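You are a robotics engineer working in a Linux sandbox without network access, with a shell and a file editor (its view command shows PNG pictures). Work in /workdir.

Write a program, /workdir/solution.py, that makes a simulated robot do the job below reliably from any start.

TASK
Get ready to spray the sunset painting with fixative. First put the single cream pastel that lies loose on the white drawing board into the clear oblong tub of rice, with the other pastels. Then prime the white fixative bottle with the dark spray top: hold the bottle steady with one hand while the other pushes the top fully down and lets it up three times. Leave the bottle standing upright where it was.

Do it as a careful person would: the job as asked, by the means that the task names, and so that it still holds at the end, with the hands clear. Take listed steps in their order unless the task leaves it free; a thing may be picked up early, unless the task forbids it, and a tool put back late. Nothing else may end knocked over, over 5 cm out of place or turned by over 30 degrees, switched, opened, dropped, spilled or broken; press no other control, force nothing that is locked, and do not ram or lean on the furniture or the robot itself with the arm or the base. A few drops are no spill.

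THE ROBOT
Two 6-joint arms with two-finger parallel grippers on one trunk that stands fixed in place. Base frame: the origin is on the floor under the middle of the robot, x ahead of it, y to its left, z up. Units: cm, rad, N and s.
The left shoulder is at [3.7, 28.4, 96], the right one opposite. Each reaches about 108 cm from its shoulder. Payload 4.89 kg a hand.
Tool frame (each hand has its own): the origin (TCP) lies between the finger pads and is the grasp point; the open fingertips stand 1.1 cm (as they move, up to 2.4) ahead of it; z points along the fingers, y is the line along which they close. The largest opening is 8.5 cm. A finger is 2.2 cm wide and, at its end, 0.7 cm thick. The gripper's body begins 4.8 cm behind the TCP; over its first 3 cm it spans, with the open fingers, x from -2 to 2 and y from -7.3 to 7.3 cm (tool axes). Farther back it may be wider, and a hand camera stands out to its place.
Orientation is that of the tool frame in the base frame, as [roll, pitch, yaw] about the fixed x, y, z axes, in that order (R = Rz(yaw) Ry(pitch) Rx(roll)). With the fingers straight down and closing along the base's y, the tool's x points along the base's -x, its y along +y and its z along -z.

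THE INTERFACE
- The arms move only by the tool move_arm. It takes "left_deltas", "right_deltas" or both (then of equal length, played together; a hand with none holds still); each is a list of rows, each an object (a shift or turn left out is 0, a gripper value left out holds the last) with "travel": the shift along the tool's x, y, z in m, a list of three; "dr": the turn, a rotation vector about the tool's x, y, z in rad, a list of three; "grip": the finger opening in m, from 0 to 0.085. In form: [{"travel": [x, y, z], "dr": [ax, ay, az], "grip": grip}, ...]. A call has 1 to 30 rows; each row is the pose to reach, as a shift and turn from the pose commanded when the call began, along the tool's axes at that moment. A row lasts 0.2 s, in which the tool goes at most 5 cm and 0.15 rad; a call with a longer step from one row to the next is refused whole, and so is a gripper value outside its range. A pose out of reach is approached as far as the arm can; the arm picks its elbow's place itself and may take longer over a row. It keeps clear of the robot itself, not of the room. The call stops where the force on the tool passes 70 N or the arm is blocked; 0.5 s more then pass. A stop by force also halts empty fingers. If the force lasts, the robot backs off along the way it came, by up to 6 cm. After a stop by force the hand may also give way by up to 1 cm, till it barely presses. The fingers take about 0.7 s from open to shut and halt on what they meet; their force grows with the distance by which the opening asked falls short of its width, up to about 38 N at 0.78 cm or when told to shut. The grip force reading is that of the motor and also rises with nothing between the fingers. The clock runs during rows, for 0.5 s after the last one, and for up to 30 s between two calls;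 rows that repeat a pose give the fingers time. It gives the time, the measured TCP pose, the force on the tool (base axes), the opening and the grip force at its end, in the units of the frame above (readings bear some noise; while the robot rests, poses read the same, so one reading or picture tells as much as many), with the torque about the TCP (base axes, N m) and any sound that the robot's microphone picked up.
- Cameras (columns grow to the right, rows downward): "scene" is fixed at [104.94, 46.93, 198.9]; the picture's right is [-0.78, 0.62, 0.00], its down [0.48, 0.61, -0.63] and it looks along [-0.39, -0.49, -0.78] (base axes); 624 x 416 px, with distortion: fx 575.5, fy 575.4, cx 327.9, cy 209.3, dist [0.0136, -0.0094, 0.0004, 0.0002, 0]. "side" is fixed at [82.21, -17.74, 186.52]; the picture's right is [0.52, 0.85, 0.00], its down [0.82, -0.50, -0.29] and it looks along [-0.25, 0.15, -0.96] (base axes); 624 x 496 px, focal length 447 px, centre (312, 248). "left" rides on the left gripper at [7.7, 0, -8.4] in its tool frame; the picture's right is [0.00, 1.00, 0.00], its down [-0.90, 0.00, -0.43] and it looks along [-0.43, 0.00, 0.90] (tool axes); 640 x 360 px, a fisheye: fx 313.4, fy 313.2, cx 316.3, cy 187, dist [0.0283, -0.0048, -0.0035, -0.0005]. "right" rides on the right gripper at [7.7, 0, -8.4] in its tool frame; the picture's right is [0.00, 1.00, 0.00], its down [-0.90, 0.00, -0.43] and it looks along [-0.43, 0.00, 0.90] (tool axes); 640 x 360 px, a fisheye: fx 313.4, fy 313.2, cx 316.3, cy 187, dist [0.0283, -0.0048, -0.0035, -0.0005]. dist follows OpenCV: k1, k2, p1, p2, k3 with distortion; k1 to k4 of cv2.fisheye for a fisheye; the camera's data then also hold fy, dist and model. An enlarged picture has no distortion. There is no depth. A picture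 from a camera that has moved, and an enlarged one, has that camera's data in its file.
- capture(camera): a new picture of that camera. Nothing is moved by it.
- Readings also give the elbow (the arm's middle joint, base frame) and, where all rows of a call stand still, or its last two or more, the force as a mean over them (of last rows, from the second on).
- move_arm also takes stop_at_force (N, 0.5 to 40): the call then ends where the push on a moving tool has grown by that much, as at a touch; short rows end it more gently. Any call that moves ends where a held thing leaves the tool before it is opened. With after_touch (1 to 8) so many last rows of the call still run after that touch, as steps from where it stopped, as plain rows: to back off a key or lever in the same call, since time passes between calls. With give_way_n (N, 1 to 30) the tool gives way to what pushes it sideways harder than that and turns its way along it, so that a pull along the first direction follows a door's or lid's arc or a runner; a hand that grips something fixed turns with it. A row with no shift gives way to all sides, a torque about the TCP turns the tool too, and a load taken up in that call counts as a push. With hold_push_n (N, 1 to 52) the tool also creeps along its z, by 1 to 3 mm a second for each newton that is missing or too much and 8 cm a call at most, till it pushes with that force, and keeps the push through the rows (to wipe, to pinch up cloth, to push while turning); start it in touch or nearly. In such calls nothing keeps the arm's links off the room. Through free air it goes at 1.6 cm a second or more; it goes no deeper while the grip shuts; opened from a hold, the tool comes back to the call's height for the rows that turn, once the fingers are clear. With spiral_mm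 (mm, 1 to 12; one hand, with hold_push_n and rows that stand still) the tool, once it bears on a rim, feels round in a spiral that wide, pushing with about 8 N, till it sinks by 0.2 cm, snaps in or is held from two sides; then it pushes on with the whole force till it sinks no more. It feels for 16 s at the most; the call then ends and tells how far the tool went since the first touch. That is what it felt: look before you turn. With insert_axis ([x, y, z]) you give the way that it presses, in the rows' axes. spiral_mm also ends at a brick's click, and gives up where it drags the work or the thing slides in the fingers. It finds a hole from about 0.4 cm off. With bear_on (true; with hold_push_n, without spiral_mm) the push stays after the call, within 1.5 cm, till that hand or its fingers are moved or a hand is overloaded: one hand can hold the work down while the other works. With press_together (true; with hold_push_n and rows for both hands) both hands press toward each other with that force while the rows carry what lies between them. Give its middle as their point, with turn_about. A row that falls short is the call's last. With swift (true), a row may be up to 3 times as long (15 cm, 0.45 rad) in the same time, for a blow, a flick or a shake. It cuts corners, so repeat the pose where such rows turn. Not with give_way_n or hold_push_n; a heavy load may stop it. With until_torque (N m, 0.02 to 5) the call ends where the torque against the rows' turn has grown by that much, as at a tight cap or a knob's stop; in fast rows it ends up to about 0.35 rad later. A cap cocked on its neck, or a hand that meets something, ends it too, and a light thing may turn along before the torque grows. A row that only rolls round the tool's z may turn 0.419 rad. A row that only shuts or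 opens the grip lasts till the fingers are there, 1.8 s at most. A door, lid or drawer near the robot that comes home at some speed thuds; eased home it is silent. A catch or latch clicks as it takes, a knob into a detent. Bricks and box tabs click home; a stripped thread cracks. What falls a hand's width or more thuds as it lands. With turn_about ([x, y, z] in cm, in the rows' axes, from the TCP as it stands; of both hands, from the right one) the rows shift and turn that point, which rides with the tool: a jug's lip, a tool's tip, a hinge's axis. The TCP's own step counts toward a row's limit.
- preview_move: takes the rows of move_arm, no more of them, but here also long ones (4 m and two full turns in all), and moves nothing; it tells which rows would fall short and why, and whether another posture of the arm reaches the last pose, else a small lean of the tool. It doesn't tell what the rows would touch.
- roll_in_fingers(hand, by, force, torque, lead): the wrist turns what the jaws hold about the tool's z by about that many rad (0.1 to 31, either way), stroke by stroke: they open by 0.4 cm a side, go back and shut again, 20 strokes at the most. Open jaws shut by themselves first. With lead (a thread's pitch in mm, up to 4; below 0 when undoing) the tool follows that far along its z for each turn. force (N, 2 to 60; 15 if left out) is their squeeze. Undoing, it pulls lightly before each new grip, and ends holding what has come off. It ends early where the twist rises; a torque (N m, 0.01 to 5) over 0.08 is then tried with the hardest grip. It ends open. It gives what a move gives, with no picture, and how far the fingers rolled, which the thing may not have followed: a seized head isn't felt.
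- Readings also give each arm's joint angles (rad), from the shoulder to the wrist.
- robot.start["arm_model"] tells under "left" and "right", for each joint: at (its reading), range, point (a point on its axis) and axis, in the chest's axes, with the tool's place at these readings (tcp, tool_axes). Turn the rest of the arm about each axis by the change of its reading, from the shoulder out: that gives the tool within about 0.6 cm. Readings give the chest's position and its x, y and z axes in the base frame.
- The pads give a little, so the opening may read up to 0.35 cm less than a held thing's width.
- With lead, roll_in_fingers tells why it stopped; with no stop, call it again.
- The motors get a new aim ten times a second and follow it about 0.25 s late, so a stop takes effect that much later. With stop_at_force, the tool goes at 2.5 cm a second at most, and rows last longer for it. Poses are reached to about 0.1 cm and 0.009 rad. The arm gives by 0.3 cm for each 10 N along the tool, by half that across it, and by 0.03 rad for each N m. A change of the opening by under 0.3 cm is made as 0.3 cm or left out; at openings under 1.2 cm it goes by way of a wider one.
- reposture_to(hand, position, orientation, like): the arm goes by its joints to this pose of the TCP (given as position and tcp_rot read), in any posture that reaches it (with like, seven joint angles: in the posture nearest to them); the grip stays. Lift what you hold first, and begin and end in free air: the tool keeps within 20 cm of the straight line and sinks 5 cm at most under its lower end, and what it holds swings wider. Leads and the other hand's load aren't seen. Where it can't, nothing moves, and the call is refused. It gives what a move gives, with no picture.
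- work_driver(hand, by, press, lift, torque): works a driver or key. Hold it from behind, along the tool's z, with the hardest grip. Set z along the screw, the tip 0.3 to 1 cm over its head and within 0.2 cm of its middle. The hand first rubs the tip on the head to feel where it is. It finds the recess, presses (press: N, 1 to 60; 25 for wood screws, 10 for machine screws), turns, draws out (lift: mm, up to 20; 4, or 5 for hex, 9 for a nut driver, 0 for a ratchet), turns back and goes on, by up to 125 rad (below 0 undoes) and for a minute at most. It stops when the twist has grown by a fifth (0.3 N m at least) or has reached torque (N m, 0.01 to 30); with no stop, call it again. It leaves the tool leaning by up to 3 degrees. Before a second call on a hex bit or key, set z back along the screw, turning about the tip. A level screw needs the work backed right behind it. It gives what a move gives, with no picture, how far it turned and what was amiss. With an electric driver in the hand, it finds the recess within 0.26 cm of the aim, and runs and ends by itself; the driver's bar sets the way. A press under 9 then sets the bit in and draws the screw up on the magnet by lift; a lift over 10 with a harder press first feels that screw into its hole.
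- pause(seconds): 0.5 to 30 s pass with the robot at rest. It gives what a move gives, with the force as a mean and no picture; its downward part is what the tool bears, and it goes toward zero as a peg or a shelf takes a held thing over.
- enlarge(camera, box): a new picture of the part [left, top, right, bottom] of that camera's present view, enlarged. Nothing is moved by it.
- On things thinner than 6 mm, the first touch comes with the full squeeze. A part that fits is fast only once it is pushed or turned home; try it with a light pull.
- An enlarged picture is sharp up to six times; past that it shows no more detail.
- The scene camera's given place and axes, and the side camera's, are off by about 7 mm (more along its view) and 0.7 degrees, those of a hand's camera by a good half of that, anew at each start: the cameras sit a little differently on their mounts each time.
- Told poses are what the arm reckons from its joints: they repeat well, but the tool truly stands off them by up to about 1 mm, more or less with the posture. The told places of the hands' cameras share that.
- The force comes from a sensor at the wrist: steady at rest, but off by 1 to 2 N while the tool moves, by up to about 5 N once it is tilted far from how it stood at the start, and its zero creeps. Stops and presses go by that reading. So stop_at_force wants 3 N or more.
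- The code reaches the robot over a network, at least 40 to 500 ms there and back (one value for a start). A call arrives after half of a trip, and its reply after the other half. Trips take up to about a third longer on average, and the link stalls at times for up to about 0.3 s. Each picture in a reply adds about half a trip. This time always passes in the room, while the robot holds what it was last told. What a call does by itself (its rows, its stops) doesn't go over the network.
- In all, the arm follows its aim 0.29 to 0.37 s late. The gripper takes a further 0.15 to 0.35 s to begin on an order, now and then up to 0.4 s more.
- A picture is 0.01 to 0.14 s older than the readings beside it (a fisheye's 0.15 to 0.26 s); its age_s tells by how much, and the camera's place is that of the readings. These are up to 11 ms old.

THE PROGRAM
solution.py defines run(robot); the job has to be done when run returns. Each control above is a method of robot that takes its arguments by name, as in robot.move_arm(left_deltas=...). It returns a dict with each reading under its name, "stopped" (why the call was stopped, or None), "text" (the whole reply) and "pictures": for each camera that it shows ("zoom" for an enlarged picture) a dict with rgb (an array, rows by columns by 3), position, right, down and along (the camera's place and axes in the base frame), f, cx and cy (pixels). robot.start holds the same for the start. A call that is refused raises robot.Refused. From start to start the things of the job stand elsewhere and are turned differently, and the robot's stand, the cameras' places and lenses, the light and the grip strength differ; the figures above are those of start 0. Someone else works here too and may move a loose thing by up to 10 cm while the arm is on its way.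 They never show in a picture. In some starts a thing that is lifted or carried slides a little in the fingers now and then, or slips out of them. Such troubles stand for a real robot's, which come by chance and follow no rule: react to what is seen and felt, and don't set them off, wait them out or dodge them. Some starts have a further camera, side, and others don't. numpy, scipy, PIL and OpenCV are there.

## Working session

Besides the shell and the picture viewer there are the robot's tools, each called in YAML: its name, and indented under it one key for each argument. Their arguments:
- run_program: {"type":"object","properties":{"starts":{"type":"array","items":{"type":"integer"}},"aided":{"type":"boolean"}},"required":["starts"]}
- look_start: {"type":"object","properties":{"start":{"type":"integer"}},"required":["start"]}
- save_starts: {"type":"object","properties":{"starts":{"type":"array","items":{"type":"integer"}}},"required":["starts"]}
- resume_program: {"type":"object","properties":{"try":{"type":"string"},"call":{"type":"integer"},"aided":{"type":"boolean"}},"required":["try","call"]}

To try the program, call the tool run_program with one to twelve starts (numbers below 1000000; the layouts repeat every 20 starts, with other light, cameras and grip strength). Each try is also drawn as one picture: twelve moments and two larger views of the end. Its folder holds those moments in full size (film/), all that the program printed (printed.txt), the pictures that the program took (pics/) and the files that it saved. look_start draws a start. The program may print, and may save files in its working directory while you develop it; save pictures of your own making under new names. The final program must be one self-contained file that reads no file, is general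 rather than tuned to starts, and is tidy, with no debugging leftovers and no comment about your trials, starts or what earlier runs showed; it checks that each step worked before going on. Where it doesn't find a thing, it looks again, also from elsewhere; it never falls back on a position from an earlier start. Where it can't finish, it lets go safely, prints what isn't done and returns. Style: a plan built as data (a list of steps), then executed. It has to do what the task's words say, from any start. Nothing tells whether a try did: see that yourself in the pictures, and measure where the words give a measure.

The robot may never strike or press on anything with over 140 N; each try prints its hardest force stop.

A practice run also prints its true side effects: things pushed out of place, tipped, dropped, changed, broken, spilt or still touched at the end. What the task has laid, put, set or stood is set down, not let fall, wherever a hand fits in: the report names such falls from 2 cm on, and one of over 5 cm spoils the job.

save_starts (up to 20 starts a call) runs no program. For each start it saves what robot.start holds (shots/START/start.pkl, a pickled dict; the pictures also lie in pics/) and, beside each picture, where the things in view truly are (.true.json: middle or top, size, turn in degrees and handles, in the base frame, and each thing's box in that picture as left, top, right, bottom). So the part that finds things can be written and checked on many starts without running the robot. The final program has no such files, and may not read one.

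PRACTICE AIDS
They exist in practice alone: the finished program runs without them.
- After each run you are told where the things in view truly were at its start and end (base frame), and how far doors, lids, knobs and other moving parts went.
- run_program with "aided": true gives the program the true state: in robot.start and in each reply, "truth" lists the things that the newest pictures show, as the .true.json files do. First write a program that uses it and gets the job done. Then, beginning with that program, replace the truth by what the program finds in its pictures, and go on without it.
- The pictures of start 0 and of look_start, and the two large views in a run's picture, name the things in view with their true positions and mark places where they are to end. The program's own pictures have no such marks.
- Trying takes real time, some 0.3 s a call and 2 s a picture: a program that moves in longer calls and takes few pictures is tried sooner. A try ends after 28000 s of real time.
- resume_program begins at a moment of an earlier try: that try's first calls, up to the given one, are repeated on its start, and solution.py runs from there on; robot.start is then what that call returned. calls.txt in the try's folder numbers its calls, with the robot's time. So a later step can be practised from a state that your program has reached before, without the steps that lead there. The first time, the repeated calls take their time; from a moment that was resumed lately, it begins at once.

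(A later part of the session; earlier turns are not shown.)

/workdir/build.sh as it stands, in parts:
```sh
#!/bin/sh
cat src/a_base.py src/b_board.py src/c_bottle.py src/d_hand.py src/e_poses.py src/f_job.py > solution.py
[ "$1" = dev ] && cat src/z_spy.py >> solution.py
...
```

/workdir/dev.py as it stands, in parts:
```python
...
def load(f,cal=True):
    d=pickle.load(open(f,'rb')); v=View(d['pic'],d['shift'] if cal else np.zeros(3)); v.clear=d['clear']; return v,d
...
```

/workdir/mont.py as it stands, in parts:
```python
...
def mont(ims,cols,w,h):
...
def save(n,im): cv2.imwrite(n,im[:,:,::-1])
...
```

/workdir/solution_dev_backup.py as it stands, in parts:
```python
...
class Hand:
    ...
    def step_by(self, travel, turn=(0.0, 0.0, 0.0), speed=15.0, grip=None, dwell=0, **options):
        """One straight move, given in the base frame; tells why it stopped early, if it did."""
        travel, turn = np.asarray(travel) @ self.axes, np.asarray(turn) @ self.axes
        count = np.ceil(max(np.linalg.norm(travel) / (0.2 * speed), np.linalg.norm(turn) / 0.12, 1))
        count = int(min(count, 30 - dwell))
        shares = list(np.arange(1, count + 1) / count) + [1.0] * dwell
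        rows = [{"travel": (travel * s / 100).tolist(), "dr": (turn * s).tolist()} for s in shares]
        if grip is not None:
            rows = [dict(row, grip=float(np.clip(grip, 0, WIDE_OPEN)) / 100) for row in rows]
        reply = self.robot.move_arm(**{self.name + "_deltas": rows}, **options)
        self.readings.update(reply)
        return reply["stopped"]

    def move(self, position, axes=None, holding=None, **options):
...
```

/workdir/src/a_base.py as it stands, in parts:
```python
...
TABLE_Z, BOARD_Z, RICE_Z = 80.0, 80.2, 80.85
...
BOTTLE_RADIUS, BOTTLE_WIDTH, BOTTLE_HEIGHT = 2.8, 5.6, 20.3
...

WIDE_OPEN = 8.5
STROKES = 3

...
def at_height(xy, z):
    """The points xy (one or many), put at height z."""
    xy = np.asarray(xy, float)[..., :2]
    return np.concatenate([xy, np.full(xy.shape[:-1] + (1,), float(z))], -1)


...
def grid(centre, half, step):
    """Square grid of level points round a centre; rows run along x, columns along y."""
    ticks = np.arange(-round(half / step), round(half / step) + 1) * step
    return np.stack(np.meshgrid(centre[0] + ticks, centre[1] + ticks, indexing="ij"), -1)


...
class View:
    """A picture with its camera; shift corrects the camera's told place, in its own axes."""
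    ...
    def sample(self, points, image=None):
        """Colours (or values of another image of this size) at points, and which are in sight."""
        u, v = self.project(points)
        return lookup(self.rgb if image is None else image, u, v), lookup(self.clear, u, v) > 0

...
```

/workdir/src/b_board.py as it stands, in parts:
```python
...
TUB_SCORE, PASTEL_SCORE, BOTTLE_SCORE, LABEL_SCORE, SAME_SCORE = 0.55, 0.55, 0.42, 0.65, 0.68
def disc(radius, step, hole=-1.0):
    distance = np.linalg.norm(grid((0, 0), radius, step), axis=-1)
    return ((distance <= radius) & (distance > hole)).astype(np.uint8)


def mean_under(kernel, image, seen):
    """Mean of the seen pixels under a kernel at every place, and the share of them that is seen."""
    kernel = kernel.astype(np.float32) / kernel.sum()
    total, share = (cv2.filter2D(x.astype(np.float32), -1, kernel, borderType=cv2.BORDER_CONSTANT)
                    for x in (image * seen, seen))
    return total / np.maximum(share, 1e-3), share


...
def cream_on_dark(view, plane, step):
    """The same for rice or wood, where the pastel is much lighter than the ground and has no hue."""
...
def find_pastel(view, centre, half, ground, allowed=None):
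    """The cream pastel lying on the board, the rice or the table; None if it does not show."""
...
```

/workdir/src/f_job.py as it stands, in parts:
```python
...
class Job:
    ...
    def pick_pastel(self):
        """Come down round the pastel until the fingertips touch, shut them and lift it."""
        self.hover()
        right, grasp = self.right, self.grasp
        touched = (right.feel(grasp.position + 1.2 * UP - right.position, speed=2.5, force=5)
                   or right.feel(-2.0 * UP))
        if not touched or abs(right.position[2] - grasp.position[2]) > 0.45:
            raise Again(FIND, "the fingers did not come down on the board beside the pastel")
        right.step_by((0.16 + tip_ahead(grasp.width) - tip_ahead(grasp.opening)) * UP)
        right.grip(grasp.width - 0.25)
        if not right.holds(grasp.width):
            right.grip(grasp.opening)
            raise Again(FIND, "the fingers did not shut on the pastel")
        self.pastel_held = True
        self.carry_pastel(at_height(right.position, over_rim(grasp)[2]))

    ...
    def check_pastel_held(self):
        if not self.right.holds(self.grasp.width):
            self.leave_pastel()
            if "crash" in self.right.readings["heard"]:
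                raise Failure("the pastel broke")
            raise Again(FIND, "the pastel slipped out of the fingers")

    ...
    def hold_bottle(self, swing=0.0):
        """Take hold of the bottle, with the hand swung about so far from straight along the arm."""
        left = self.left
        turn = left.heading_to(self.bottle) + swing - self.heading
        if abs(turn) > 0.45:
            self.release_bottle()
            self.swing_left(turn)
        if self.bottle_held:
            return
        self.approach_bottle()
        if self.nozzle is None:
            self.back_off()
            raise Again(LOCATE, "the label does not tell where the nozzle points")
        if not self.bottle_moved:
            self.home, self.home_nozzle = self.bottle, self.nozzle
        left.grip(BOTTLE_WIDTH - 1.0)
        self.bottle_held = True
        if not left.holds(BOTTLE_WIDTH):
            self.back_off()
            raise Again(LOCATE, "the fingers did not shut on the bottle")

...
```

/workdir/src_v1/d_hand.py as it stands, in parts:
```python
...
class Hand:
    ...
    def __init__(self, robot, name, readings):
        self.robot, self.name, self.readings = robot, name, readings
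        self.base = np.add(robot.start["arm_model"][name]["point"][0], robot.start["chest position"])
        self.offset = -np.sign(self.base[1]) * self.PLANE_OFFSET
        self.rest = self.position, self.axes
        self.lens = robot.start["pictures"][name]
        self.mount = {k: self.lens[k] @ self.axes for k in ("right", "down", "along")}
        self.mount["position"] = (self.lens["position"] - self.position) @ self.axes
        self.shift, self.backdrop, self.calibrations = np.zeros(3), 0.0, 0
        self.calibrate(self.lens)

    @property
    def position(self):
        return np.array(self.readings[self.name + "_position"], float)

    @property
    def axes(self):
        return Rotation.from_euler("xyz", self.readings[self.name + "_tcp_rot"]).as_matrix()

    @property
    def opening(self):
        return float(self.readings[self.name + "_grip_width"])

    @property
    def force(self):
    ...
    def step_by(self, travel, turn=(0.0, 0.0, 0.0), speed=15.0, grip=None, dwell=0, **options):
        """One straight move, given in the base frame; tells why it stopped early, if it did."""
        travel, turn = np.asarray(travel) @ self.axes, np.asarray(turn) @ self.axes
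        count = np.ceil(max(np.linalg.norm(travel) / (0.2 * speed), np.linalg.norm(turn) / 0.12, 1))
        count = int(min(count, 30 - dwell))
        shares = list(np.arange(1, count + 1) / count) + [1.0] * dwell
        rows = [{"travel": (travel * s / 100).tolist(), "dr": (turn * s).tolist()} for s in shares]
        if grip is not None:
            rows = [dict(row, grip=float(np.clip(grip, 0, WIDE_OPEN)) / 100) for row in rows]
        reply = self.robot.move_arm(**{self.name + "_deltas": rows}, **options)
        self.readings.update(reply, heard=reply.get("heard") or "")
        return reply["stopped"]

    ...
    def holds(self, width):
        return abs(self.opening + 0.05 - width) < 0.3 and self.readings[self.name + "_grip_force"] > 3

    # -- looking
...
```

```bash
cd /workdir && for d in 007 008 009 010 011; do echo == $d; cat runs/${d}_start31/printed.txt | cut -c1-150 | head -24; done; cat > solution.py <<'E'
def run(robot):
    def grip(g, n=2, x=0.0, z=0.0, tag=''):
        t = T[0]
        row = {'travel': [x / 100, 0, z / 100]}
        if g is not None: row['grip'] = g / 100
        r = robot.move_arm(right_deltas=[row] * n); T[0] = r['t']
        if tag: print(f"{tag:22s} ask {g} dt {r['t']-t:.1f} width {r['right_grip_width']} force {r['right_grip_force']} z {r['right_position'][2]} {r.get('heard') or ''}")
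    T = [robot.start['t']]
    grip(0.95, tag='plain'); grip(0.6, tag='tighter'); grip(0.25, tag='tighter'); grip(None, z=-0.5, tag='lifted'); grip(None, z=0.5, tag='down'); grip(2.2)
    grip(0.95, n=1, tag='one row'); grip(None, n=8, tag='wait'); grip(2.2)
    grip(1.5); grip(0.95, tag='two stage'); grip(2.2)
    for dz in (-0.1, -0.1, -0.1):
        grip(None, z=dz); grip(0.95, tag='higher'); grip(2.2)
    grip(None, z=0.3)
    for dx in (0.2, -0.4, -0.3):
        grip(None, x=dx); grip(0.95, tag='along'); grip(2.2)
E
```

```text
== 007
35.9 [83.06, -21.33, 83.92] [1.7, -0.5, 2.1] [0.16, 0.22, -0.07] 1.18 25.9  
37.1 [83.06, -21.34, 83.93] [1.7, -0.2, 1.9] [0.13, 0.23, -0.08] 1.18 26.8  
38.4 [83.08, -21.33, 83.86] [2.1, -0.1, 2.2] [0.11, 0.25, -0.08] 1.18 26.7  
39.6 [83.08, -21.36, 83.78] [1.1, -0.6, 2.0] [0.15, 0.14, -0.04] 1.18 26.7  
40.8 [83.09, -21.35, 83.74] [1.9, -1.0, 2.3] [0.2, 0.23, -0.08] 1.18 26.4  
42.0 [83.09, -21.35, 83.73] [1.6, -0.7, 2.3] [0.17, 0.2, -0.07] 1.18 26.5  
43.3 [83.06, -21.33, 83.68] [1.7, -0.8, 2.6] [0.17, 0.21, -0.08] 1.18 26.1  
44.5 [83.06, -21.32, 83.64] [1.5, -0.6, 3.0] [0.14, 0.19, -0.07] 1.18 26.8  
45.7 [83.06, -21.32, 83.58] [1.7, -0.6, 3.1] [0.13, 0.21, -0.07] 1.18 26.7  
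46.9 [83.06, -21.3, 83.58] [2.2, -0.5, 3.3] [0.09, 0.25, -0.09] 1.18 26.1  
48.2 [83.05, -21.28, 83.5] [1.7, 0.0, 4.3] [0.05, 0.24, -0.07] 1.18 26.4  
49.4 [83.05, -21.29, 83.5] [2.4, 1.6, 5.7] [0.09, 0.2, -0.07] 1.18 25.7  
50.6 [83.05, -21.3, 83.5] [2.1, 1.3, 5.4] [0.09, 0.17, -0.05] 1.18 26.8  
51.8 [83.06, -21.3, 83.5] [1.1, -0.7, 7.8] [0.06, 0.26, -0.08] 1.18 25.5  
53.0 [83.07, -21.29, 83.5] [1.4, -0.5, 7.5] [0.05, 0.25, -0.08] 1.18 26.1  
54.3 [83.09, -21.36, 83.4] [2.8, -0.2, 7.6] [0.09, 0.19, -0.07] 1.18 26.5  
55.5 [83.08, -21.36, 83.4] [2.5, -0.4, 7.6] [0.11, 0.16, -0.06] 1.18 26.0  
56.7 [83.1, -21.36, 83.39] [1.0, -1.3, 9.8] [0.13, 0.26, -0.09] 1.18 25.8  
58.0 [83.11, -21.35, 83.39] [0.9, -0.6, 9.4] [0.03, 0.21, -0.06] 1.18 25.9  
59.2 [83.1, -21.34, 83.38] [2.6, -1.5, 11.6] [0.04, 0.17, -0.06] 1.1 26.2  
60.4 [83.1, -21.33, 83.38] [2.8, -1.5, 11.3] [0.05, 0.22, -0.08] 1.1 26.7  
61.6 [83.12, -21.34, 83.37] [1.2, 0.7, 13.3] [0.09, 0.19, -0.05] 1.1 26.5  
62.8 [83.12, -21.34, 83.36] [1.5, 0.7, 12.7] [0.05, 0.22, -0.07] 1.1 25.9  
== 008
35.9 [83.06, -21.33, 83.92] [1.7, -0.5, 2.1] [0.16, 0.22, -0.07] 1.18 25.9  
37.1 [83.06, -21.34, 83.87] [1.7, -0.1, 2.3] [0.13, 0.22, -0.07] 1.18 26.1  
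38.4 [83.08, -21.34, 83.69] [1.7, -0.3, 2.3] [0.13, 0.22, -0.06] 1.18 26.1  
39.6 [83.07, -21.33, 83.61] [0.9, -0.6, 2.6] [0.15, 0.13, -0.03] 1.18 26.4  
40.8 [83.07, -21.31, 83.51] [2.0, -0.6, 3.4] [0.15, 0.17, -0.05] 1.18 27.7  
42.0 [83.08, -21.32, 83.5] [1.1, -0.7, 6.0] [0.12, 0.16, -0.03] 1.1 26.3  
43.3 [83.09, -21.32, 83.48] [1.0, -1.1, 7.7] [0.13, 0.21, -0.06] 1.1 26.8  
44.5 [83.11, -21.34, 83.43] [0.3, -1.3, 9.3] [0.09, 0.2, -0.04] 1.1 26.4  
45.7 [83.13, -21.34, 83.39] [0.0, -1.6, 10.5] [0.07, 0.23, -0.05] 1.1 26.1  
46.9 [83.12, -21.33, 83.39] [2.7, -1.6, 11.0] [0.02, 0.21, -0.06] 1.1 26.4  
48.2 [83.14, -21.32, 83.38] [-0.7, -1.9, 14.9] [0.06, 0.27, -0.08] 1.1 26.4  
49.4 [83.12, -21.3, 83.35] [1.3, -2.2, 16.0] [0.02, 0.21, -0.06] 1.1 26.3  
50.6 [83.12, -21.28, 83.3] [1.2, -2.3, 16.2] [0.02, 0.18, -0.04] 1.1 26.0  
51.8 [83.13, -21.28, 83.23] [1.4, -3.0, 17.3] [0.07, 0.29, -0.08] 1.1 26.0  
53.0 [83.13, -21.28, 83.23] [1.8, -1.3, 20.2] [0.06, 0.29, -0.09] 1.1 26.2  
54.3 [83.13, -21.28, 83.23] [1.2, -1.4, 22.1] [0.06, 0.26, -0.06] 1.1 26.2  
55.5 [83.13, -21.28, 83.23] [0.7, -1.7, 24.0] [0.08, 0.28, -0.06] 1.1 25.6  
56.7 [83.13, -21.28, 83.23] [0.4, -2.3, 26.2] [0.15, 0.32, -0.08] 1.1 25.3  
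57.9 [83.13, -21.28, 83.23] [-1.1, -2.6, 29.7] [0.1, 0.31, -0.05] 1.1 25.4  
59.2 [83.13, -21.28, 83.22] [-1.7, -2.8, 31.7] [0.09, 0.33, -0.05] 1.1 26.2  
60.4 [83.13, -21.28, 83.22] [-2.2, -3.2, 34.0] [0.15, 0.34, -0.06] 1.1 26.2  
61.6 [83.13, -21.27, 83.22] [-4.3, -5.5, 36.1] [0.05, 0.41, -0.05] 1.1 26.4  
62.8 [83.13, -21.27, 83.22] [-2.9, -3.3, 37.5] [0.0, 0.46, -0.05] 1.1 26.2  
== 009
36.3 [83.08, -21.37, 83.55] [1.5, -0.5, 0.7] [0.12, 0.18, -0.06] 0.57 0.0 stopped in row 9 (right hand): the force crash
t: 36.3
left_position: [36.1, 14.44, 128.58]
left_tcp_rot: [-3.141, 0.002, -3.14]
left_contact_force: [-0.3, 0.0, 0.0]
left_moment: [0.01, -0.06, 0.0]
left_grip_width: 8.51
left_grip_force: 0.0
left_joint angles: [0.407, -0.183, 0.0, 1.361, 1.18, 1.571, 0.408]
left_elbow: [-1.37, 44.4, 137.78]
right_position: [83.08, -21.37, 83.55]
right_tcp_rot: [-3.136, -0.419, -1.751]
right_contact_force: [1.5, -0.5, 0.7]
right_moment: [0.12, 0.18, -0.06]
right_grip_width: 0.57
right_grip_force: 0.0
right_joint angles: [0.209, 1.007, 0.0, 0.86, 1.707, 1.958, -1.152]
right_elbow: [41.02, -33.88, 118.69]
right joints allow a turn about the tool's z of: [4.189, -1.92]
chest position: [0.0, -0.0, 96.0]
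chest axes: [[1.0, 0.0, -0.0001], [0.0, 1.0, 0.0], [0.0001, 0.0, 1.0]]
heard: crash
stopped in row 9 (right hand): the force on the tool changed by as much as was asked; the commanded pose now lies on the row's line, as far along as t
== 010
35.3 [83.08, -21.35, 85.03] [2.0, -0.2, 0.7] [0.09, 0.25, -0.09] 1.18 26.0  
37.0 [83.08, -21.35, 85.03] [1.8, -0.3, 0.6] [0.1, 0.22, -0.08] 1.18 26.5  
38.6 [83.08, -21.35, 85.03] [1.9, -0.2, 0.5] [0.07, 0.24, -0.09] 1.18 26.1  
40.8 [83.07, -21.35, 83.94] [1.8, 0.2, 1.7] [0.06, 0.23, -0.07] 1.18 25.8  
42.0 [83.07, -21.37, 83.89] [1.3, 0.2, 1.9] [0.05, 0.16, -0.05] 1.18 26.2  
43.2 [83.07, -21.33, 83.78] [1.4, -0.2, 2.7] [0.13, 0.17, -0.07] 1.18 27.0  
44.5 [83.07, -21.34, 83.66] [1.2, 0.0, 2.5] [0.08, 0.15, -0.05] 1.18 26.4  
45.7 [83.06, -21.34, 83.6] [1.0, 0.0, 2.8] [0.05, 0.13, -0.04] 1.18 26.1  
46.9 [83.06, -21.33, 83.45] [2.0, -0.4, 3.3] [0.15, 0.19, -0.07] 1.1 26.4  
48.1 [83.06, -21.32, 83.45] [2.0, -0.8, 3.5] [0.13, 0.25, -0.09] 1.1 26.8  
49.4 [83.07, -21.32, 83.45] [1.5, -0.8, 5.7] [0.12, 0.24, -0.08] 1.1 26.8  
50.6 [83.08, -21.32, 83.44] [1.4, -1.5, 7.1] [0.15, 0.27, -0.09] 1.1 26.8  
51.8 [83.1, -21.32, 83.42] [0.8, -1.3, 8.9] [0.09, 0.28, -0.08] 1.1 25.8  
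53.0 [83.11, -21.31, 83.34] [1.2, -1.3, 9.6] [0.06, 0.3, -0.11] 1.1 26.1  
54.3 [83.1, -21.3, 83.31] [2.9, -2.0, 10.4] [0.1, 0.23, -0.11] 1.1 26.2  
55.5 [83.13, -21.31, 83.27] [-0.3, -1.4, 11.7] [-0.01, 0.28, -0.09] 1.1 26.2  
== 011
24.7 [74.43, -9.95, 83.11] [1.4, -0.4, 3.3] [0.02, 0.24, -0.08] 1.18 18.0  
26.3 [74.37, -10.09, 88.83] [2.0, -0.2, 0.8] [0.11, 0.25, -0.11] 1.18 18.3  
28.9 [83.02, -21.28, 89.02] [1.0, 0.6, 0.8] [-0.01, 0.12, -0.03] 1.18 18.2  
31.4 [83.17, -21.38, 84.99] [1.7, -0.4, 1.0] [0.14, 0.19, -0.08] 1.18 17.8  
34.2 [83.17, -21.34, 83.64] [1.6, 0.1, 1.4] [0.05, 0.22, -0.07] 1.18 22.3 stopped in row 9 (right hand): the force 
36.2 [83.17, -21.34, 83.65] [1.8, 0.0, 0.7] [0.06, 0.25, -0.08] 2.01 0.0  
38.2 [83.11, -21.36, 88.58] [1.7, -0.2, 0.6] [0.09, 0.21, -0.08] 2.01 0.1  
```

resume_program:
  try: "017_start115"
  call: 11

```text
start 115: the program ran to its end; ended at 96 s after 31 calls; force stops 0; side effects: none; picture: runs/022_start115/film.png
truly, at the start (base frame, cm): cream pastel middle [75.4, -11.8, 80.7], turned -118.0 degrees; rice tub middle [83.4, -22.8, 82.8], turned 39.0 degrees; fixative bottle middle [86.4, 29.4, 89.0], turned 0.0 degrees; fixative pump middle [86.4, 29.4, 99.6], slid to -0.0 (shut 0.0, open 0.6)
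truly, at the end (base frame, cm): cream pastel middle [75.6, -11.8, 80.7], turned -115.0 degrees; rice tub middle [83.4, -22.8, 82.8], turned 39.0 degrees; fixative bottle middle [86.4, 29.4, 89.0], turned 0.0 degrees; fixative pump middle [86.4, 29.4, 99.6], slid to -0.0 (shut 0.0, open 0.6); peach pastel middle [78.6, -19.8, 81.0], turned 3.0 degrees; tangerine pastel middle [80.7, -19.7, 81.0], turned 3.0 degrees; indigo pastel middle [83.9, -17.1, 81.2], turned -11.0 degrees; mauve pastel middle [78.7, -21.7, 81.0], turned -7.0 degrees; slate grey pastel middle [84.0, -20.4, 81.3], turned 47.0 degrees; navy pastel middle [87.2, -17.0, 81.1], turned -14.0 degrees; aubergine pastel middle [87.9, -18.7, 81.1], turned -9.0 degrees; pink pastel middle [80.0, -25.1, 81.1], turned 34.0 degrees; violet pastel middle [86.7, -21.5, 80.9], turned -6.0 degrees; orange pastel middle [83.7, -24.2, 81.1], turned -118.0 degrees; yellow pastel middle [81.6, -26.4, 81.1], turned 1.0 degrees; vermilion pastel middle [85.9, -24.4, 81.1], turned 20.0 degrees
truly, parts that move: fixative pump slides from 0 (shut) to 6 (open) mm: -0 at the start, -0 to -0 on the way, -0 at the end
plain                  ask 0.95 dt 6.0 width 1.16 force 3.3 z 82.73 
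tighter                ask 0.6 dt 1.7 width 1.16 force 20.7 z 82.74 
tighter                ask 0.25 dt 1.3 width 1.16 force 20.9 z 82.74 
lifted                 ask None dt 1.3 width 1.16 force 21.2 z 83.28 
down                   ask None dt 1.2 width 1.16 force 20.4 z 82.81 
one row                ask 0.95 dt 5.9 width 1.16 force 5.5 z 82.8 
wait                   ask None dt 2.4 width 1.16 force 4.5 z 82.8 
two stage              ask 0.95 dt 6.0 width 1.16 force 2.4 z 82.8 
higher                 ask 0.95 dt 6.0 width 1.16 force 4.8 z 82.88 
higher                 ask 0.95 dt 1.7 width 1.12 force 4.4 z 82.98 
higher                 ask 0.95 dt 1.7 width 1.09 force 1.5 z 83.08 
along                  ask 0.95 dt 6.1 width 1.16 force 3.9 z 82.77 
along                  ask 0.95 dt 6.0 width 1.16 force 2.2 z 82.8 
along                  ask 0.95 dt 1.4 width 1.16 force 5.0 z 82.78
```

resume_program:
  try: "017_start4121"
  call: 23

```text
start 4121: the program ran to its end; ended at 111 s after 31 calls; force stops 0; side effects: none; picture: runs/023_start4121/film.png
truly, at the start (base frame, cm): cream pastel middle [71.9, -18.6, 80.7], turned -96.0 degrees; rice tub middle [82.5, -27.8, 82.8], turned -41.0 degrees; fixative bottle middle [70.1, 13.1, 89.0], turned -139.0 degrees; fixative pump middle [70.1, 13.1, 99.6], slid to -0.0 (shut 0.0, open 0.6)
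truly, at the end (base frame, cm): cream pastel middle [72.1, -18.8, 80.7], turned -71.0 degrees; rice tub middle [82.5, -27.8, 82.8], turned -41.0 degrees; fixative bottle middle [70.1, 13.1, 89.0], turned -139.0 degrees; fixative pump middle [70.1, 13.1, 99.6], slid to -0.0 (shut 0.0, open 0.6); lavender pastel middle [76.9, -26.1, 81.0], turned -32.0 degrees; pink pastel middle [79.6, -24.8, 81.1], turned -46.0 degrees; terracotta pastel middle [75.2, -27.9, 81.1], turned -31.0 degrees; pale green pastel middle [76.9, -27.3, 81.0], turned -29.0 degrees; yellow pastel middle [78.7, -26.6, 81.1], turned -80.0 degrees; mauve pastel middle [82.8, -22.9, 81.0], turned -88.0 degrees; red pastel middle [79.5, -29.6, 81.0], turned -56.0 degrees; peach pastel middle [84.7, -22.5, 81.0], turned -77.0 degrees; orange pastel middle [81.2, -28.3, 81.1], turned 161.0 degrees; brown pastel middle [78.3, -30.5, 81.3], turned -58.0 degrees; tangerine pastel middle [85.1, -24.6, 81.0], turned -78.0 degrees; vermilion pastel middle [81.3, -30.5, 81.1], turned -60.0 degrees
truly, parts that move: fixative pump slides from 0 (shut) to 6 (open) mm: -0 at the start, -0 to -0 on the way, -0 at the end
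plain                  ask 0.95 dt 6.0 width 1.16 force 2.8 z 83.07 
tighter                ask 0.6 dt 1.3 width 1.16 force 18.8 z 83.06 
tighter                ask 0.25 dt 1.1 width 1.16 force 19.6 z 83.06 
lifted                 ask None dt 1.1 width 1.16 force 19.3 z 83.49 
down                   ask None dt 1.1 width 1.16 force 18.8 z 83.06 
one row                ask 0.95 dt 1.3 width 1.16 force 4.5 z 83.06 
wait                   ask None dt 2.3 width 1.16 force 4.8 z 83.06 
two stage              ask 0.95 dt 5.9 width 1.16 force 5.5 z 83.06 
higher                 ask 0.95 dt 5.9 width 1.16 force 2.1 z 83.15 
higher                 ask 0.95 dt 1.5 width 1.12 force 4.1 z 83.27 
higher                 ask 0.95 dt 1.5 width 1.08 force 2.1 z 83.39 
along                  ask 0.95 dt 1.5 width 1.16 force 4.7 z 82.99 
along                  ask 0.95 dt 5.9 width 1.16 force 2.1 z 83.16 
along                  ask 0.95 dt 5.9 width 1.08 force 4.3 z 83.24
```

```bash
cd /workdir && python - <<'E'
def edit(p,*pairs):
    s=open(p).read()
    for a,b in pairs:
        assert s.count(a)==1,a
        s=s.replace(a,b)
    open(p,'w').write(s)
edit('src/d_hand.py',
("        self.shift, self.backdrop, self.calibrations = np.zeros(3), 0.0, 0\n",
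 "        self.asked, self.heard = WIDE_OPEN, \"\"\n        self.shift, self.backdrop, self.calibrations = np.zeros(3), 0.0, 0\n"),
("""    @property
    def force(self):""","""    @property
    def squeeze(self):
        return float(self.readings[self.name + "_grip_force"])

    @property
    def force(self):"""),
("""            rows = [dict(row, grip=float(np.clip(grip, 0, WIDE_OPEN)) / 100) for row in rows]
""","""            self.asked = float(np.clip(grip, 0, WIDE_OPEN))
            rows = [dict(row, grip=self.asked / 100) for row in rows]
"""),
("""        self.readings.update(reply, heard=reply.get("heard") or "")
""","""        self.readings.update(reply)
        self.heard += reply.get("heard") or ""
"""),
("""        return abs(self.opening + 0.05 - width) < 0.3 and self.readings[self.name + "_grip_force"] > 3
""",'''        """Whether the fingers still press on the thing of this width; a slack hold is tightened first."""
        while self.squeeze < FIRM_SQUEEZE and width - 0.9 < self.asked < width:
            self.grip(self.asked - 0.35)
        return self.squeeze > 3

    def take(self, width, opening):
        """Shut the fingers to an opening; tells whether they have met a thing of this width."""
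        self.heard = ""
        self.grip(opening)
        return self.holds(width) and abs(self.opening + 0.05 - width) < 0.3
'''))
edit('src/a_base.py',("WIDE_OPEN = 8.5\n","WIDE_OPEN, FIRM_SQUEEZE = 8.5, 10.0\n"))
edit('src/f_job.py',
("""        right.grip(grasp.width - 0.25)
        if not right.holds(grasp.width):
""","""        if not right.take(grasp.width, grasp.width - 0.25):
"""),
('self.right.readings["heard"]','self.right.heard'),
("""        left.grip(BOTTLE_WIDTH - 1.0)
        self.bottle_held = True
        if not left.holds(BOTTLE_WIDTH):
""","""        self.bottle_held = True
        if not left.take(BOTTLE_WIDTH, BOTTLE_WIDTH - 1.0):
"""))
E
./build.sh dev; awk 'length>110' src/[a-f]_*.py; grep -h " l \[" runs/01[236]*/log.txt | awk '{for(i=1;i<=NF;i++) if($i ~ /\]$/) k=i; if($(k+1)>5.2 && $(k+1)<5.9) print $(k+2)}' | sort -n | awk '{a[NR]=$1} END{print "bottle squeeze", NR, a[1], a[int(NR*.05)], a[int(NR/2)], a[NR]}'
cat > t13.py <<'E'
exec(open('dev.py').read())
from PIL import Image
def pic(f):
    d=json.load(open(f+'.json')); d['rgb']=np.array(Image.open(f+'.png').convert('RGB')); return d
out=[]; PASTEL_SCORE=-9
for f in sorted(glob.glob('runs/017_start117/pics/*zoom.png'))[4:]:
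    v=View(pic(f[:-4])); c=np.array((92.0,-16.9)); plane=at_height(grid(c,9,.1),RICE_Z+.55)
    cream,doubt,seen=cream_on_dark(v,plane,.1); r=find_pastel(v,c,6,RICE_Z)
    i=np.round((r.place[:2]-plane[0,0,:2])/.1).astype(int)
    print(f,r,'more',mean_under(disc(2.9,.1,hole=2.0),cream,seen)[0][tuple(i)])
    g3=lambda a:np.repeat(np.clip(a*255,0,255).astype(np.uint8)[...,None],3,-1)
    out+=[(v.rgb.astype(np.uint8),f[-12:-9]),(v.sample(plane)[0].astype(np.uint8),''),(g3(cream),'cream')]
save('v/miss3.png',mont(out,3,330,330))
E
python t13.py
```

```text
1314 solution.py
bottle squeeze 122 1.3 20.1 28.0 44.1
runs/017_start117/pics/030_zoom.png Found(place=array([ 92.1 , -16.6 ,  80.85]), yaw=np.float64(0.48869219055841207), score=0.5692068934440613) more 5.227708e-18
runs/017_start117/pics/032_zoom.png Found(place=array([ 92.2 , -16.6 ,  80.85]), yaw=np.float64(0.48869219055841207), score=0.6188888549804688) more 3.5740125e-06
runs/017_start117/pics/033_zoom.png Found(place=array([ 92.3 , -16.6 ,  80.85]), yaw=np.float64(0.48869219055841207), score=0.6100611090660095) more 1.5000834e-17
```

View /workdir/v/miss3.png

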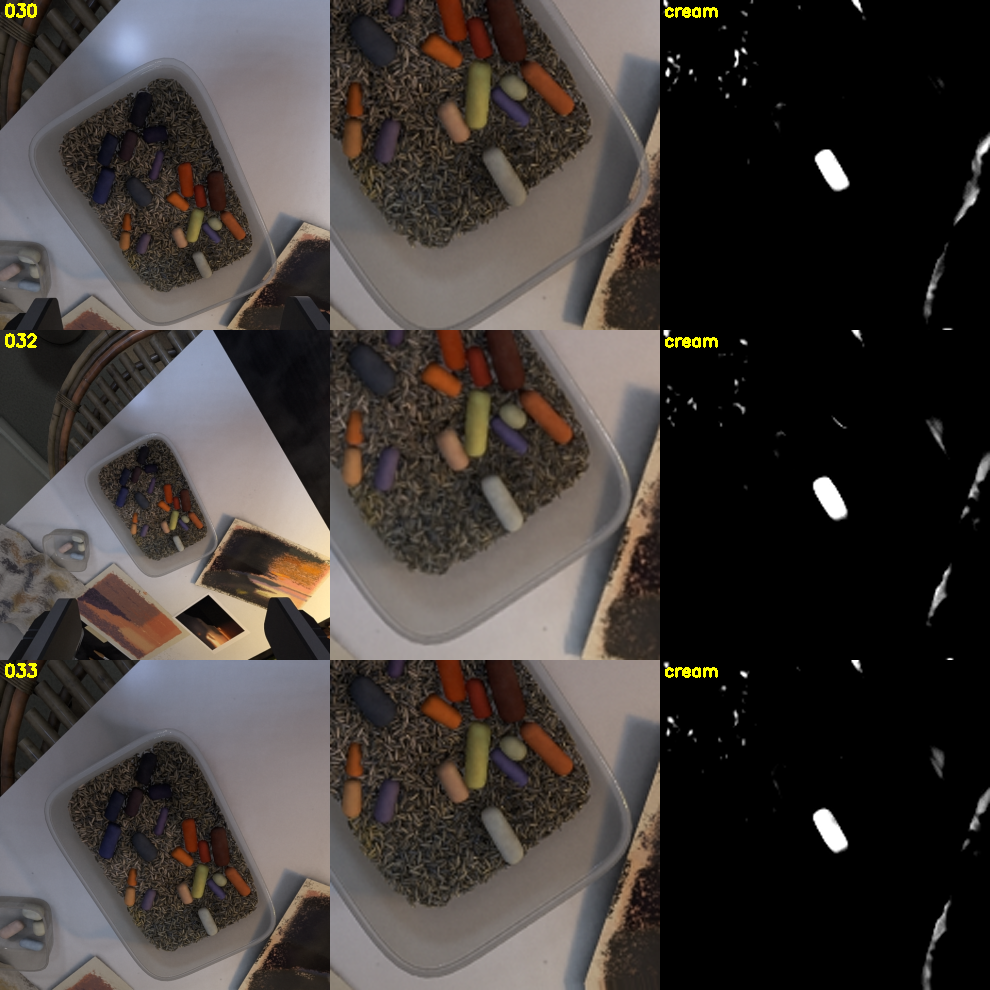

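```bash
cd /workdir && for f in runs/01[236]*/log.txt; do awk -v f=$f '/ l \[/{for(i=1;i<=NF;i++) if($i ~ /\]$/) k=i; if($(k+1)>5.2 && $(k+1)<5.9 && $(k+2)<19) {print f; print prev; print substr($0,1,150)}} {prev=substr($0,1,150)}' $f; done
```

```text
runs/013_start67/log.txt
## stand the bottle where it was
      84 129.1 l [73.18, 19.3, 90.07] [0.7, -4.4, 0.3] 5.61 1.3 
```

run_program:
  starts: [4121,115,117,107,200,201,202,203,204,205,206,209]
  aided: true

```text
start 4121: the program ran to its end; ended at 121 s after 74 calls; force stops 0; side effects: none; picture: runs/024_start4121/film.png
truly, at the start (base frame, cm): cream pastel middle [71.9, -18.6, 80.7], turned -96.0 degrees; rice tub middle [82.5, -27.8, 82.8], turned -41.0 degrees; fixative bottle middle [70.1, 13.1, 89.0], turned -139.0 degrees; fixative pump middle [70.1, 13.1, 99.6], slid to -0.0 (shut 0.0, open 0.6)
truly, at the end (base frame, cm): cream pastel middle [81.9, -26.4, 81.4], turned -110.0 degrees; rice tub middle [82.5, -27.8, 82.8], turned -41.0 degrees; fixative bottle middle [70.0, 13.0, 89.0], turned -139.0 degrees; fixative pump middle [70.0, 13.0, 99.6], slid to -0.0 (shut 0.0, open 0.6)
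truly, parts that move: fixative pump slides from 0 (shut) to 6 (open) mm: -0 at the start, -0 to 6 on the way, -0 at the end
Done: the pastel lies in the tub, and the primed bottle stands where it was.

start 115: the program ran to its end; ended at 152 s after 87 calls; force stops 0; side effects: none; picture: runs/024_start115/film.png
truly, at the start (base frame, cm): cream pastel middle [75.4, -11.8, 80.7], turned -118.0 degrees; rice tub middle [83.4, -22.8, 82.8], turned 39.0 degrees; fixative bottle middle [86.4, 29.4, 89.0], turned 0.0 degrees; fixative pump middle [86.4, 29.4, 99.6], slid to -0.0 (shut 0.0, open 0.6)
truly, at the end (base frame, cm): cream pastel middle [77.5, -26.5, 81.6], turned -138.0 degrees; rice tub middle [83.4, -22.8, 82.8], turned 39.0 degrees; fixative bottle middle [86.6, 29.6, 89.0], turned 0.0 degrees; fixative pump middle [86.6, 29.6, 99.6], slid to -0.0 (shut 0.0, open 0.6)
truly, parts that move: fixative pump slides from 0 (shut) to 6 (open) mm: -0 at the start, -0 to 6 on the way, -0 at the end
Done: the pastel lies in the tub, and the primed bottle stands where it was.

start 117: the program ran to its end; ended at 130 s after 82 calls; force stops 0; side effects: none; picture: runs/024_start117/film.png
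truly, at the start (base frame, cm): cream pastel middle [75.0, -10.8, 80.7], turned -115.0 degrees; rice tub middle [85.7, -21.5, 82.8], turned -147.0 degrees; fixative bottle middle [67.1, 19.6, 89.0], turned 74.0 degrees; fixative pump middle [67.1, 19.6, 99.6], slid to -0.0 (shut 0.0, open 0.6)
truly, at the end (base frame, cm): cream pastel middle [87.7, -21.2, 81.6], turned -134.0 degrees; rice tub middle [85.7, -21.5, 82.8], turned -147.0 degrees; fixative bottle middle [67.0, 19.6, 89.0], turned 71.0 degrees; fixative pump middle [67.0, 19.6, 99.6], slid to -0.0 (shut 0.0, open 0.6)
truly, parts that move: fixative pump slides from 0 (shut) to 6 (open) mm: -0 at the start, -0 to 6 on the way, -0 at the end
Done: the pastel lies in the tub, and the primed bottle stands where it was.

start 107: the program ran to its end; ended at 156 s after 89 calls; force stops 0; side effects: none; picture: runs/024_start107/film.png
truly, at the start (base frame, cm): cream pastel middle [77.9, -5.6, 80.7], turned 67.0 degrees; rice tub middle [82.4, -24.4, 82.8], turned -133.0 degrees; fixative bottle middle [81.5, 36.4, 89.0], turned 91.0 degrees; fixative pump middle [81.5, 36.4, 99.6], slid to -0.0 (shut 0.0, open 0.6)
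truly, at the end (base frame, cm): cream pastel middle [87.8, -20.0, 81.7], turned 59.0 degrees; rice tub middle [82.4, -24.4, 82.8], turned -133.0 degrees; fixative bottle middle [81.5, 36.4, 89.0], turned 89.0 degrees; fixative pump middle [81.5, 36.4, 99.6], slid to -0.0 (shut 0.0, open 0.6)
truly, parts that move: fixative pump slides from 0 (shut) to 6 (open) mm: -0 at the start, -0 to 6 on the way, -0 at the end
Done: the pastel lies in the tub, and the primed bottle stands where it was.

start 200: the program ran to its end; ended at 147 s after 83 calls; force stops 0; side effects: none; picture: runs/024_start200/film.png
truly, at the start (base frame, cm): cream pastel middle [78.0, -9.8, 80.7], turned 0.0 degrees; rice tub middle [80.8, -26.9, 82.8], turned -48.0 degrees; fixative bottle middle [66.5, 8.6, 89.0], turned 87.0 degrees; fixative pump middle [66.5, 8.6, 99.6], slid to -0.0 (shut 0.0, open 0.6); terracotta pastel middle [73.5, -26.1, 81.1], turned -38.0 degrees; pale green pastel middle [75.3, -25.8, 81.0], turned -36.0 degrees; lavender pastel middle [75.5, -24.6, 81.0], turned -39.0 degrees
truly, at the end (base frame, cm): cream pastel middle [77.7, -20.8, 81.6], turned -61.0 degrees; rice tub middle [80.8, -26.9, 82.8], turned -48.0 degrees; fixative bottle middle [66.5, 8.7, 89.0], turned 85.0 degrees; fixative pump middle [66.5, 8.7, 99.6], slid to -0.0 (shut 0.0, open 0.6); terracotta pastel middle [73.5, -26.1, 81.1], turned -38.0 degrees; pale green pastel middle [75.3, -25.8, 81.1], turned -36.0 degrees; lavender pastel middle [75.5, -24.6, 81.0], turned -39.0 degrees
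truly, parts that move: fixative pump slides from 0 (shut) to 6 (open) mm: -0 at the start, -0 to 6 on the way, -0 at the end
Done: the pastel lies in the tub, and the primed bottle stands where it was.

start 201: the program ran to its end; ended at 134 s after 79 calls; force stops 0; side effects: none; picture: runs/024_start201/film.png
truly, at the start (base frame, cm): cream pastel middle [71.9, -18.6, 80.7], turned -96.0 degrees; rice tub middle [82.5, -27.8, 82.8], turned -41.0 degrees; fixative bottle middle [70.1, 13.1, 89.0], turned -139.0 degrees; fixative pump middle [70.1, 13.1, 99.6], slid to -0.0 (shut 0.0, open 0.6)
truly, at the end (base frame, cm): cream pastel middle [82.3, -26.0, 81.5], turned -106.0 degrees; rice tub middle [82.5, -27.8, 82.8], turned -41.0 degrees; fixative bottle middle [70.1, 13.1, 89.0], turned -139.0 degrees; fixative pump middle [70.1, 13.1, 99.6], slid to -0.0 (shut 0.0, open 0.6)
truly, parts that move: fixative pump slides from 0 (shut) to 6 (open) mm: -0 at the start, -0 to 6 on the way, -0 at the end
Done: the pastel lies in the tub, and the primed bottle stands where it was.

start 202: the program ran to its end; ended at 150 s after 90 calls; force stops 0; side effects: none; picture: runs/024_start202/film.png
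truly, at the start (base frame, cm): cream pastel middle [78.8, -0.2, 80.7], turned 160.0 degrees; rice tub middle [85.3, -18.5, 82.8], turned -146.0 degrees; fixative bottle middle [91.1, 27.2, 89.0], turned 64.0 degrees; fixative pump middle [91.1, 27.2, 99.6], slid to -0.0 (shut 0.0, open 0.6)
truly, at the end (base frame, cm): cream pastel middle [87.1, -18.9, 81.6], turned 140.0 degrees; rice tub middle [85.3, -18.5, 82.8], turned -146.0 degrees; fixative bottle middle [91.2, 27.2, 89.0], turned 64.0 degrees; fixative pump middle [91.2, 27.2, 99.6], slid to -0.0 (shut 0.0, open 0.6)
truly, parts that move: fixative pump slides from 0 (shut) to 6 (open) mm: -0 at the start, -0 to 6 on the way, -0 at the end
Done: the pastel lies in the tub, and the primed bottle stands where it was.

start 203: the program ran to its end; ended at 166 s after 85 calls; force stops 0; side effects: none; picture: runs/024_start203/film.png
truly, at the start (base frame, cm): cream pastel middle [65.6, -10.1, 80.7], turned 68.0 degrees; rice tub middle [81.5, -18.2, 82.8], turned 36.0 degrees; fixative bottle middle [89.3, 38.5, 89.0], turned 55.0 degrees; fixative pump middle [89.3, 38.5, 99.6], slid to -0.0 (shut 0.0, open 0.6)
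truly, at the end (base frame, cm): cream pastel middle [75.4, -22.0, 81.6], turned 36.0 degrees; rice tub middle [81.5, -18.2, 82.8], turned 36.0 degrees; fixative bottle middle [89.5, 38.7, 89.0], turned 52.0 degrees; fixative pump middle [89.5, 38.7, 99.6], slid to -0.0 (shut 0.0, open 0.6)
truly, parts that move: fixative pump slides from 0 (shut) to 6 (open) mm: -0 at the start, -0 to 6 on the way, -0 at the end
Done: the pastel lies in the tub, and the primed bottle stands where it was.

start 204: the program ran to its end; ended at 162 s after 86 calls; force stops 0; side effects: none; picture: runs/024_start204/film.png
truly, at the start (base frame, cm): cream pastel middle [71.2, -15.8, 80.7], turned 127.0 degrees; rice tub middle [81.5, -25.9, 82.8], turned 50.0 degrees; fixative bottle middle [80.5, 20.0, 89.0], turned -93.0 degrees; fixative pump middle [80.5, 20.0, 99.6], slid to -0.0 (shut 0.0, open 0.6)
truly, at the end (base frame, cm): cream pastel middle [76.2, -30.4, 81.7], turned 51.0 degrees; rice tub middle [81.5, -25.9, 82.8], turned 50.0 degrees; fixative bottle middle [80.9, 19.8, 89.0], turned -91.0 degrees; fixative pump middle [80.9, 19.8, 99.6], slid to -0.0 (shut 0.0, open 0.6)
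truly, parts that move: fixative pump slides from 0 (shut) to 6 (open) mm: -0 at the start, -0 to 6 on the way, -0 at the end
Done: the pastel lies in the tub, and the primed bottle stands where it was.

start 205: the program ran to its end; ended at 184 s after 93 calls; force stops 0; side effects: none; picture: runs/024_start205/film.png
truly, at the start (base frame, cm): cream pastel middle [66.8, -11.8, 80.7], turned 3.0 degrees; rice tub middle [80.7, -17.5, 82.8], turned 39.0 degrees; fixative bottle middle [80.0, 28.5, 89.0], turned 76.0 degrees; fixative pump middle [80.0, 28.5, 99.6], slid to -0.0 (shut 0.0, open 0.6)
truly, at the end (base frame, cm): cream pastel middle [74.5, -21.6, 81.6], turned 30.0 degrees; rice tub middle [80.7, -17.5, 82.8], turned 39.0 degrees; fixative bottle middle [80.0, 28.6, 89.0], turned 79.0 degrees; fixative pump middle [80.0, 28.6, 99.6], slid to -0.0 (shut 0.0, open 0.6)
truly, parts that move: fixative pump slides from 0 (shut) to 6 (open) mm: -0 at the start, -0 to 6 on the way, -0 at the end
Done: the pastel lies in the tub, and the primed bottle stands where it was.

start 206: the program ran to its end; ended at 119 s after 77 calls; force stops 0; side effects: none; picture: runs/024_start206/film.png
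truly, at the start (base frame, cm): cream pastel middle [71.6, -10.5, 80.7], turned 70.0 degrees; rice tub middle [83.3, -22.0, 82.8], turned 131.0 degrees; fixative bottle middle [77.0, 8.4, 89.0], turned 84.0 degrees; fixative pump middle [77.0, 8.4, 99.6], slid to -0.0 (shut 0.0, open 0.6)
truly, at the end (base frame, cm): cream pastel middle [84.7, -27.6, 81.6], turned 71.0 degrees; rice tub middle [83.3, -22.0, 82.8], turned 131.0 degrees; fixative bottle middle [77.1, 8.7, 89.0], turned 84.0 degrees; fixative pump middle [77.1, 8.7, 99.6], slid to -0.0 (shut 0.0, open 0.6)
truly, parts that move: fixative pump slides from 0 (shut) to 6 (open) mm: -0 at the start, -0 to 6 on the way, -0 at the end
Done: the pastel lies in the tub, and the primed bottle stands where it was.

start 209: the program ran to its end; ended at 125 s after 73 calls; force stops 0; side effects: none; picture: runs/024_start209/film.png
truly, at the start (base frame, cm): cream pastel middle [78.4, -7.8, 80.7], turned -50.0 degrees; rice tub middle [89.3, -18.0, 82.8], turned -147.0 degrees; fixative bottle middle [74.4, 12.6, 89.0], turned -103.0 degrees; fixative pump middle [74.4, 12.6, 99.6], slid to -0.0 (shut 0.0, open 0.6)
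truly, at the end (base frame, cm): cream pastel middle [90.7, -18.1, 81.6], turned -48.0 degrees; rice tub middle [89.3, -18.0, 82.8], turned -147.0 degrees; fixative bottle middle [74.4, 12.5, 89.0], turned -103.0 degrees; fixative pump middle [74.4, 12.5, 99.6], slid to -0.0 (shut 0.0, open 0.6)
truly, parts that move: fixative pump slides from 0 (shut) to 6 (open) mm: -0 at the start, -0 to 6 on the way, -0 at the end
Done: the pastel lies in the tub, and the primed bottle stands where it was.
```

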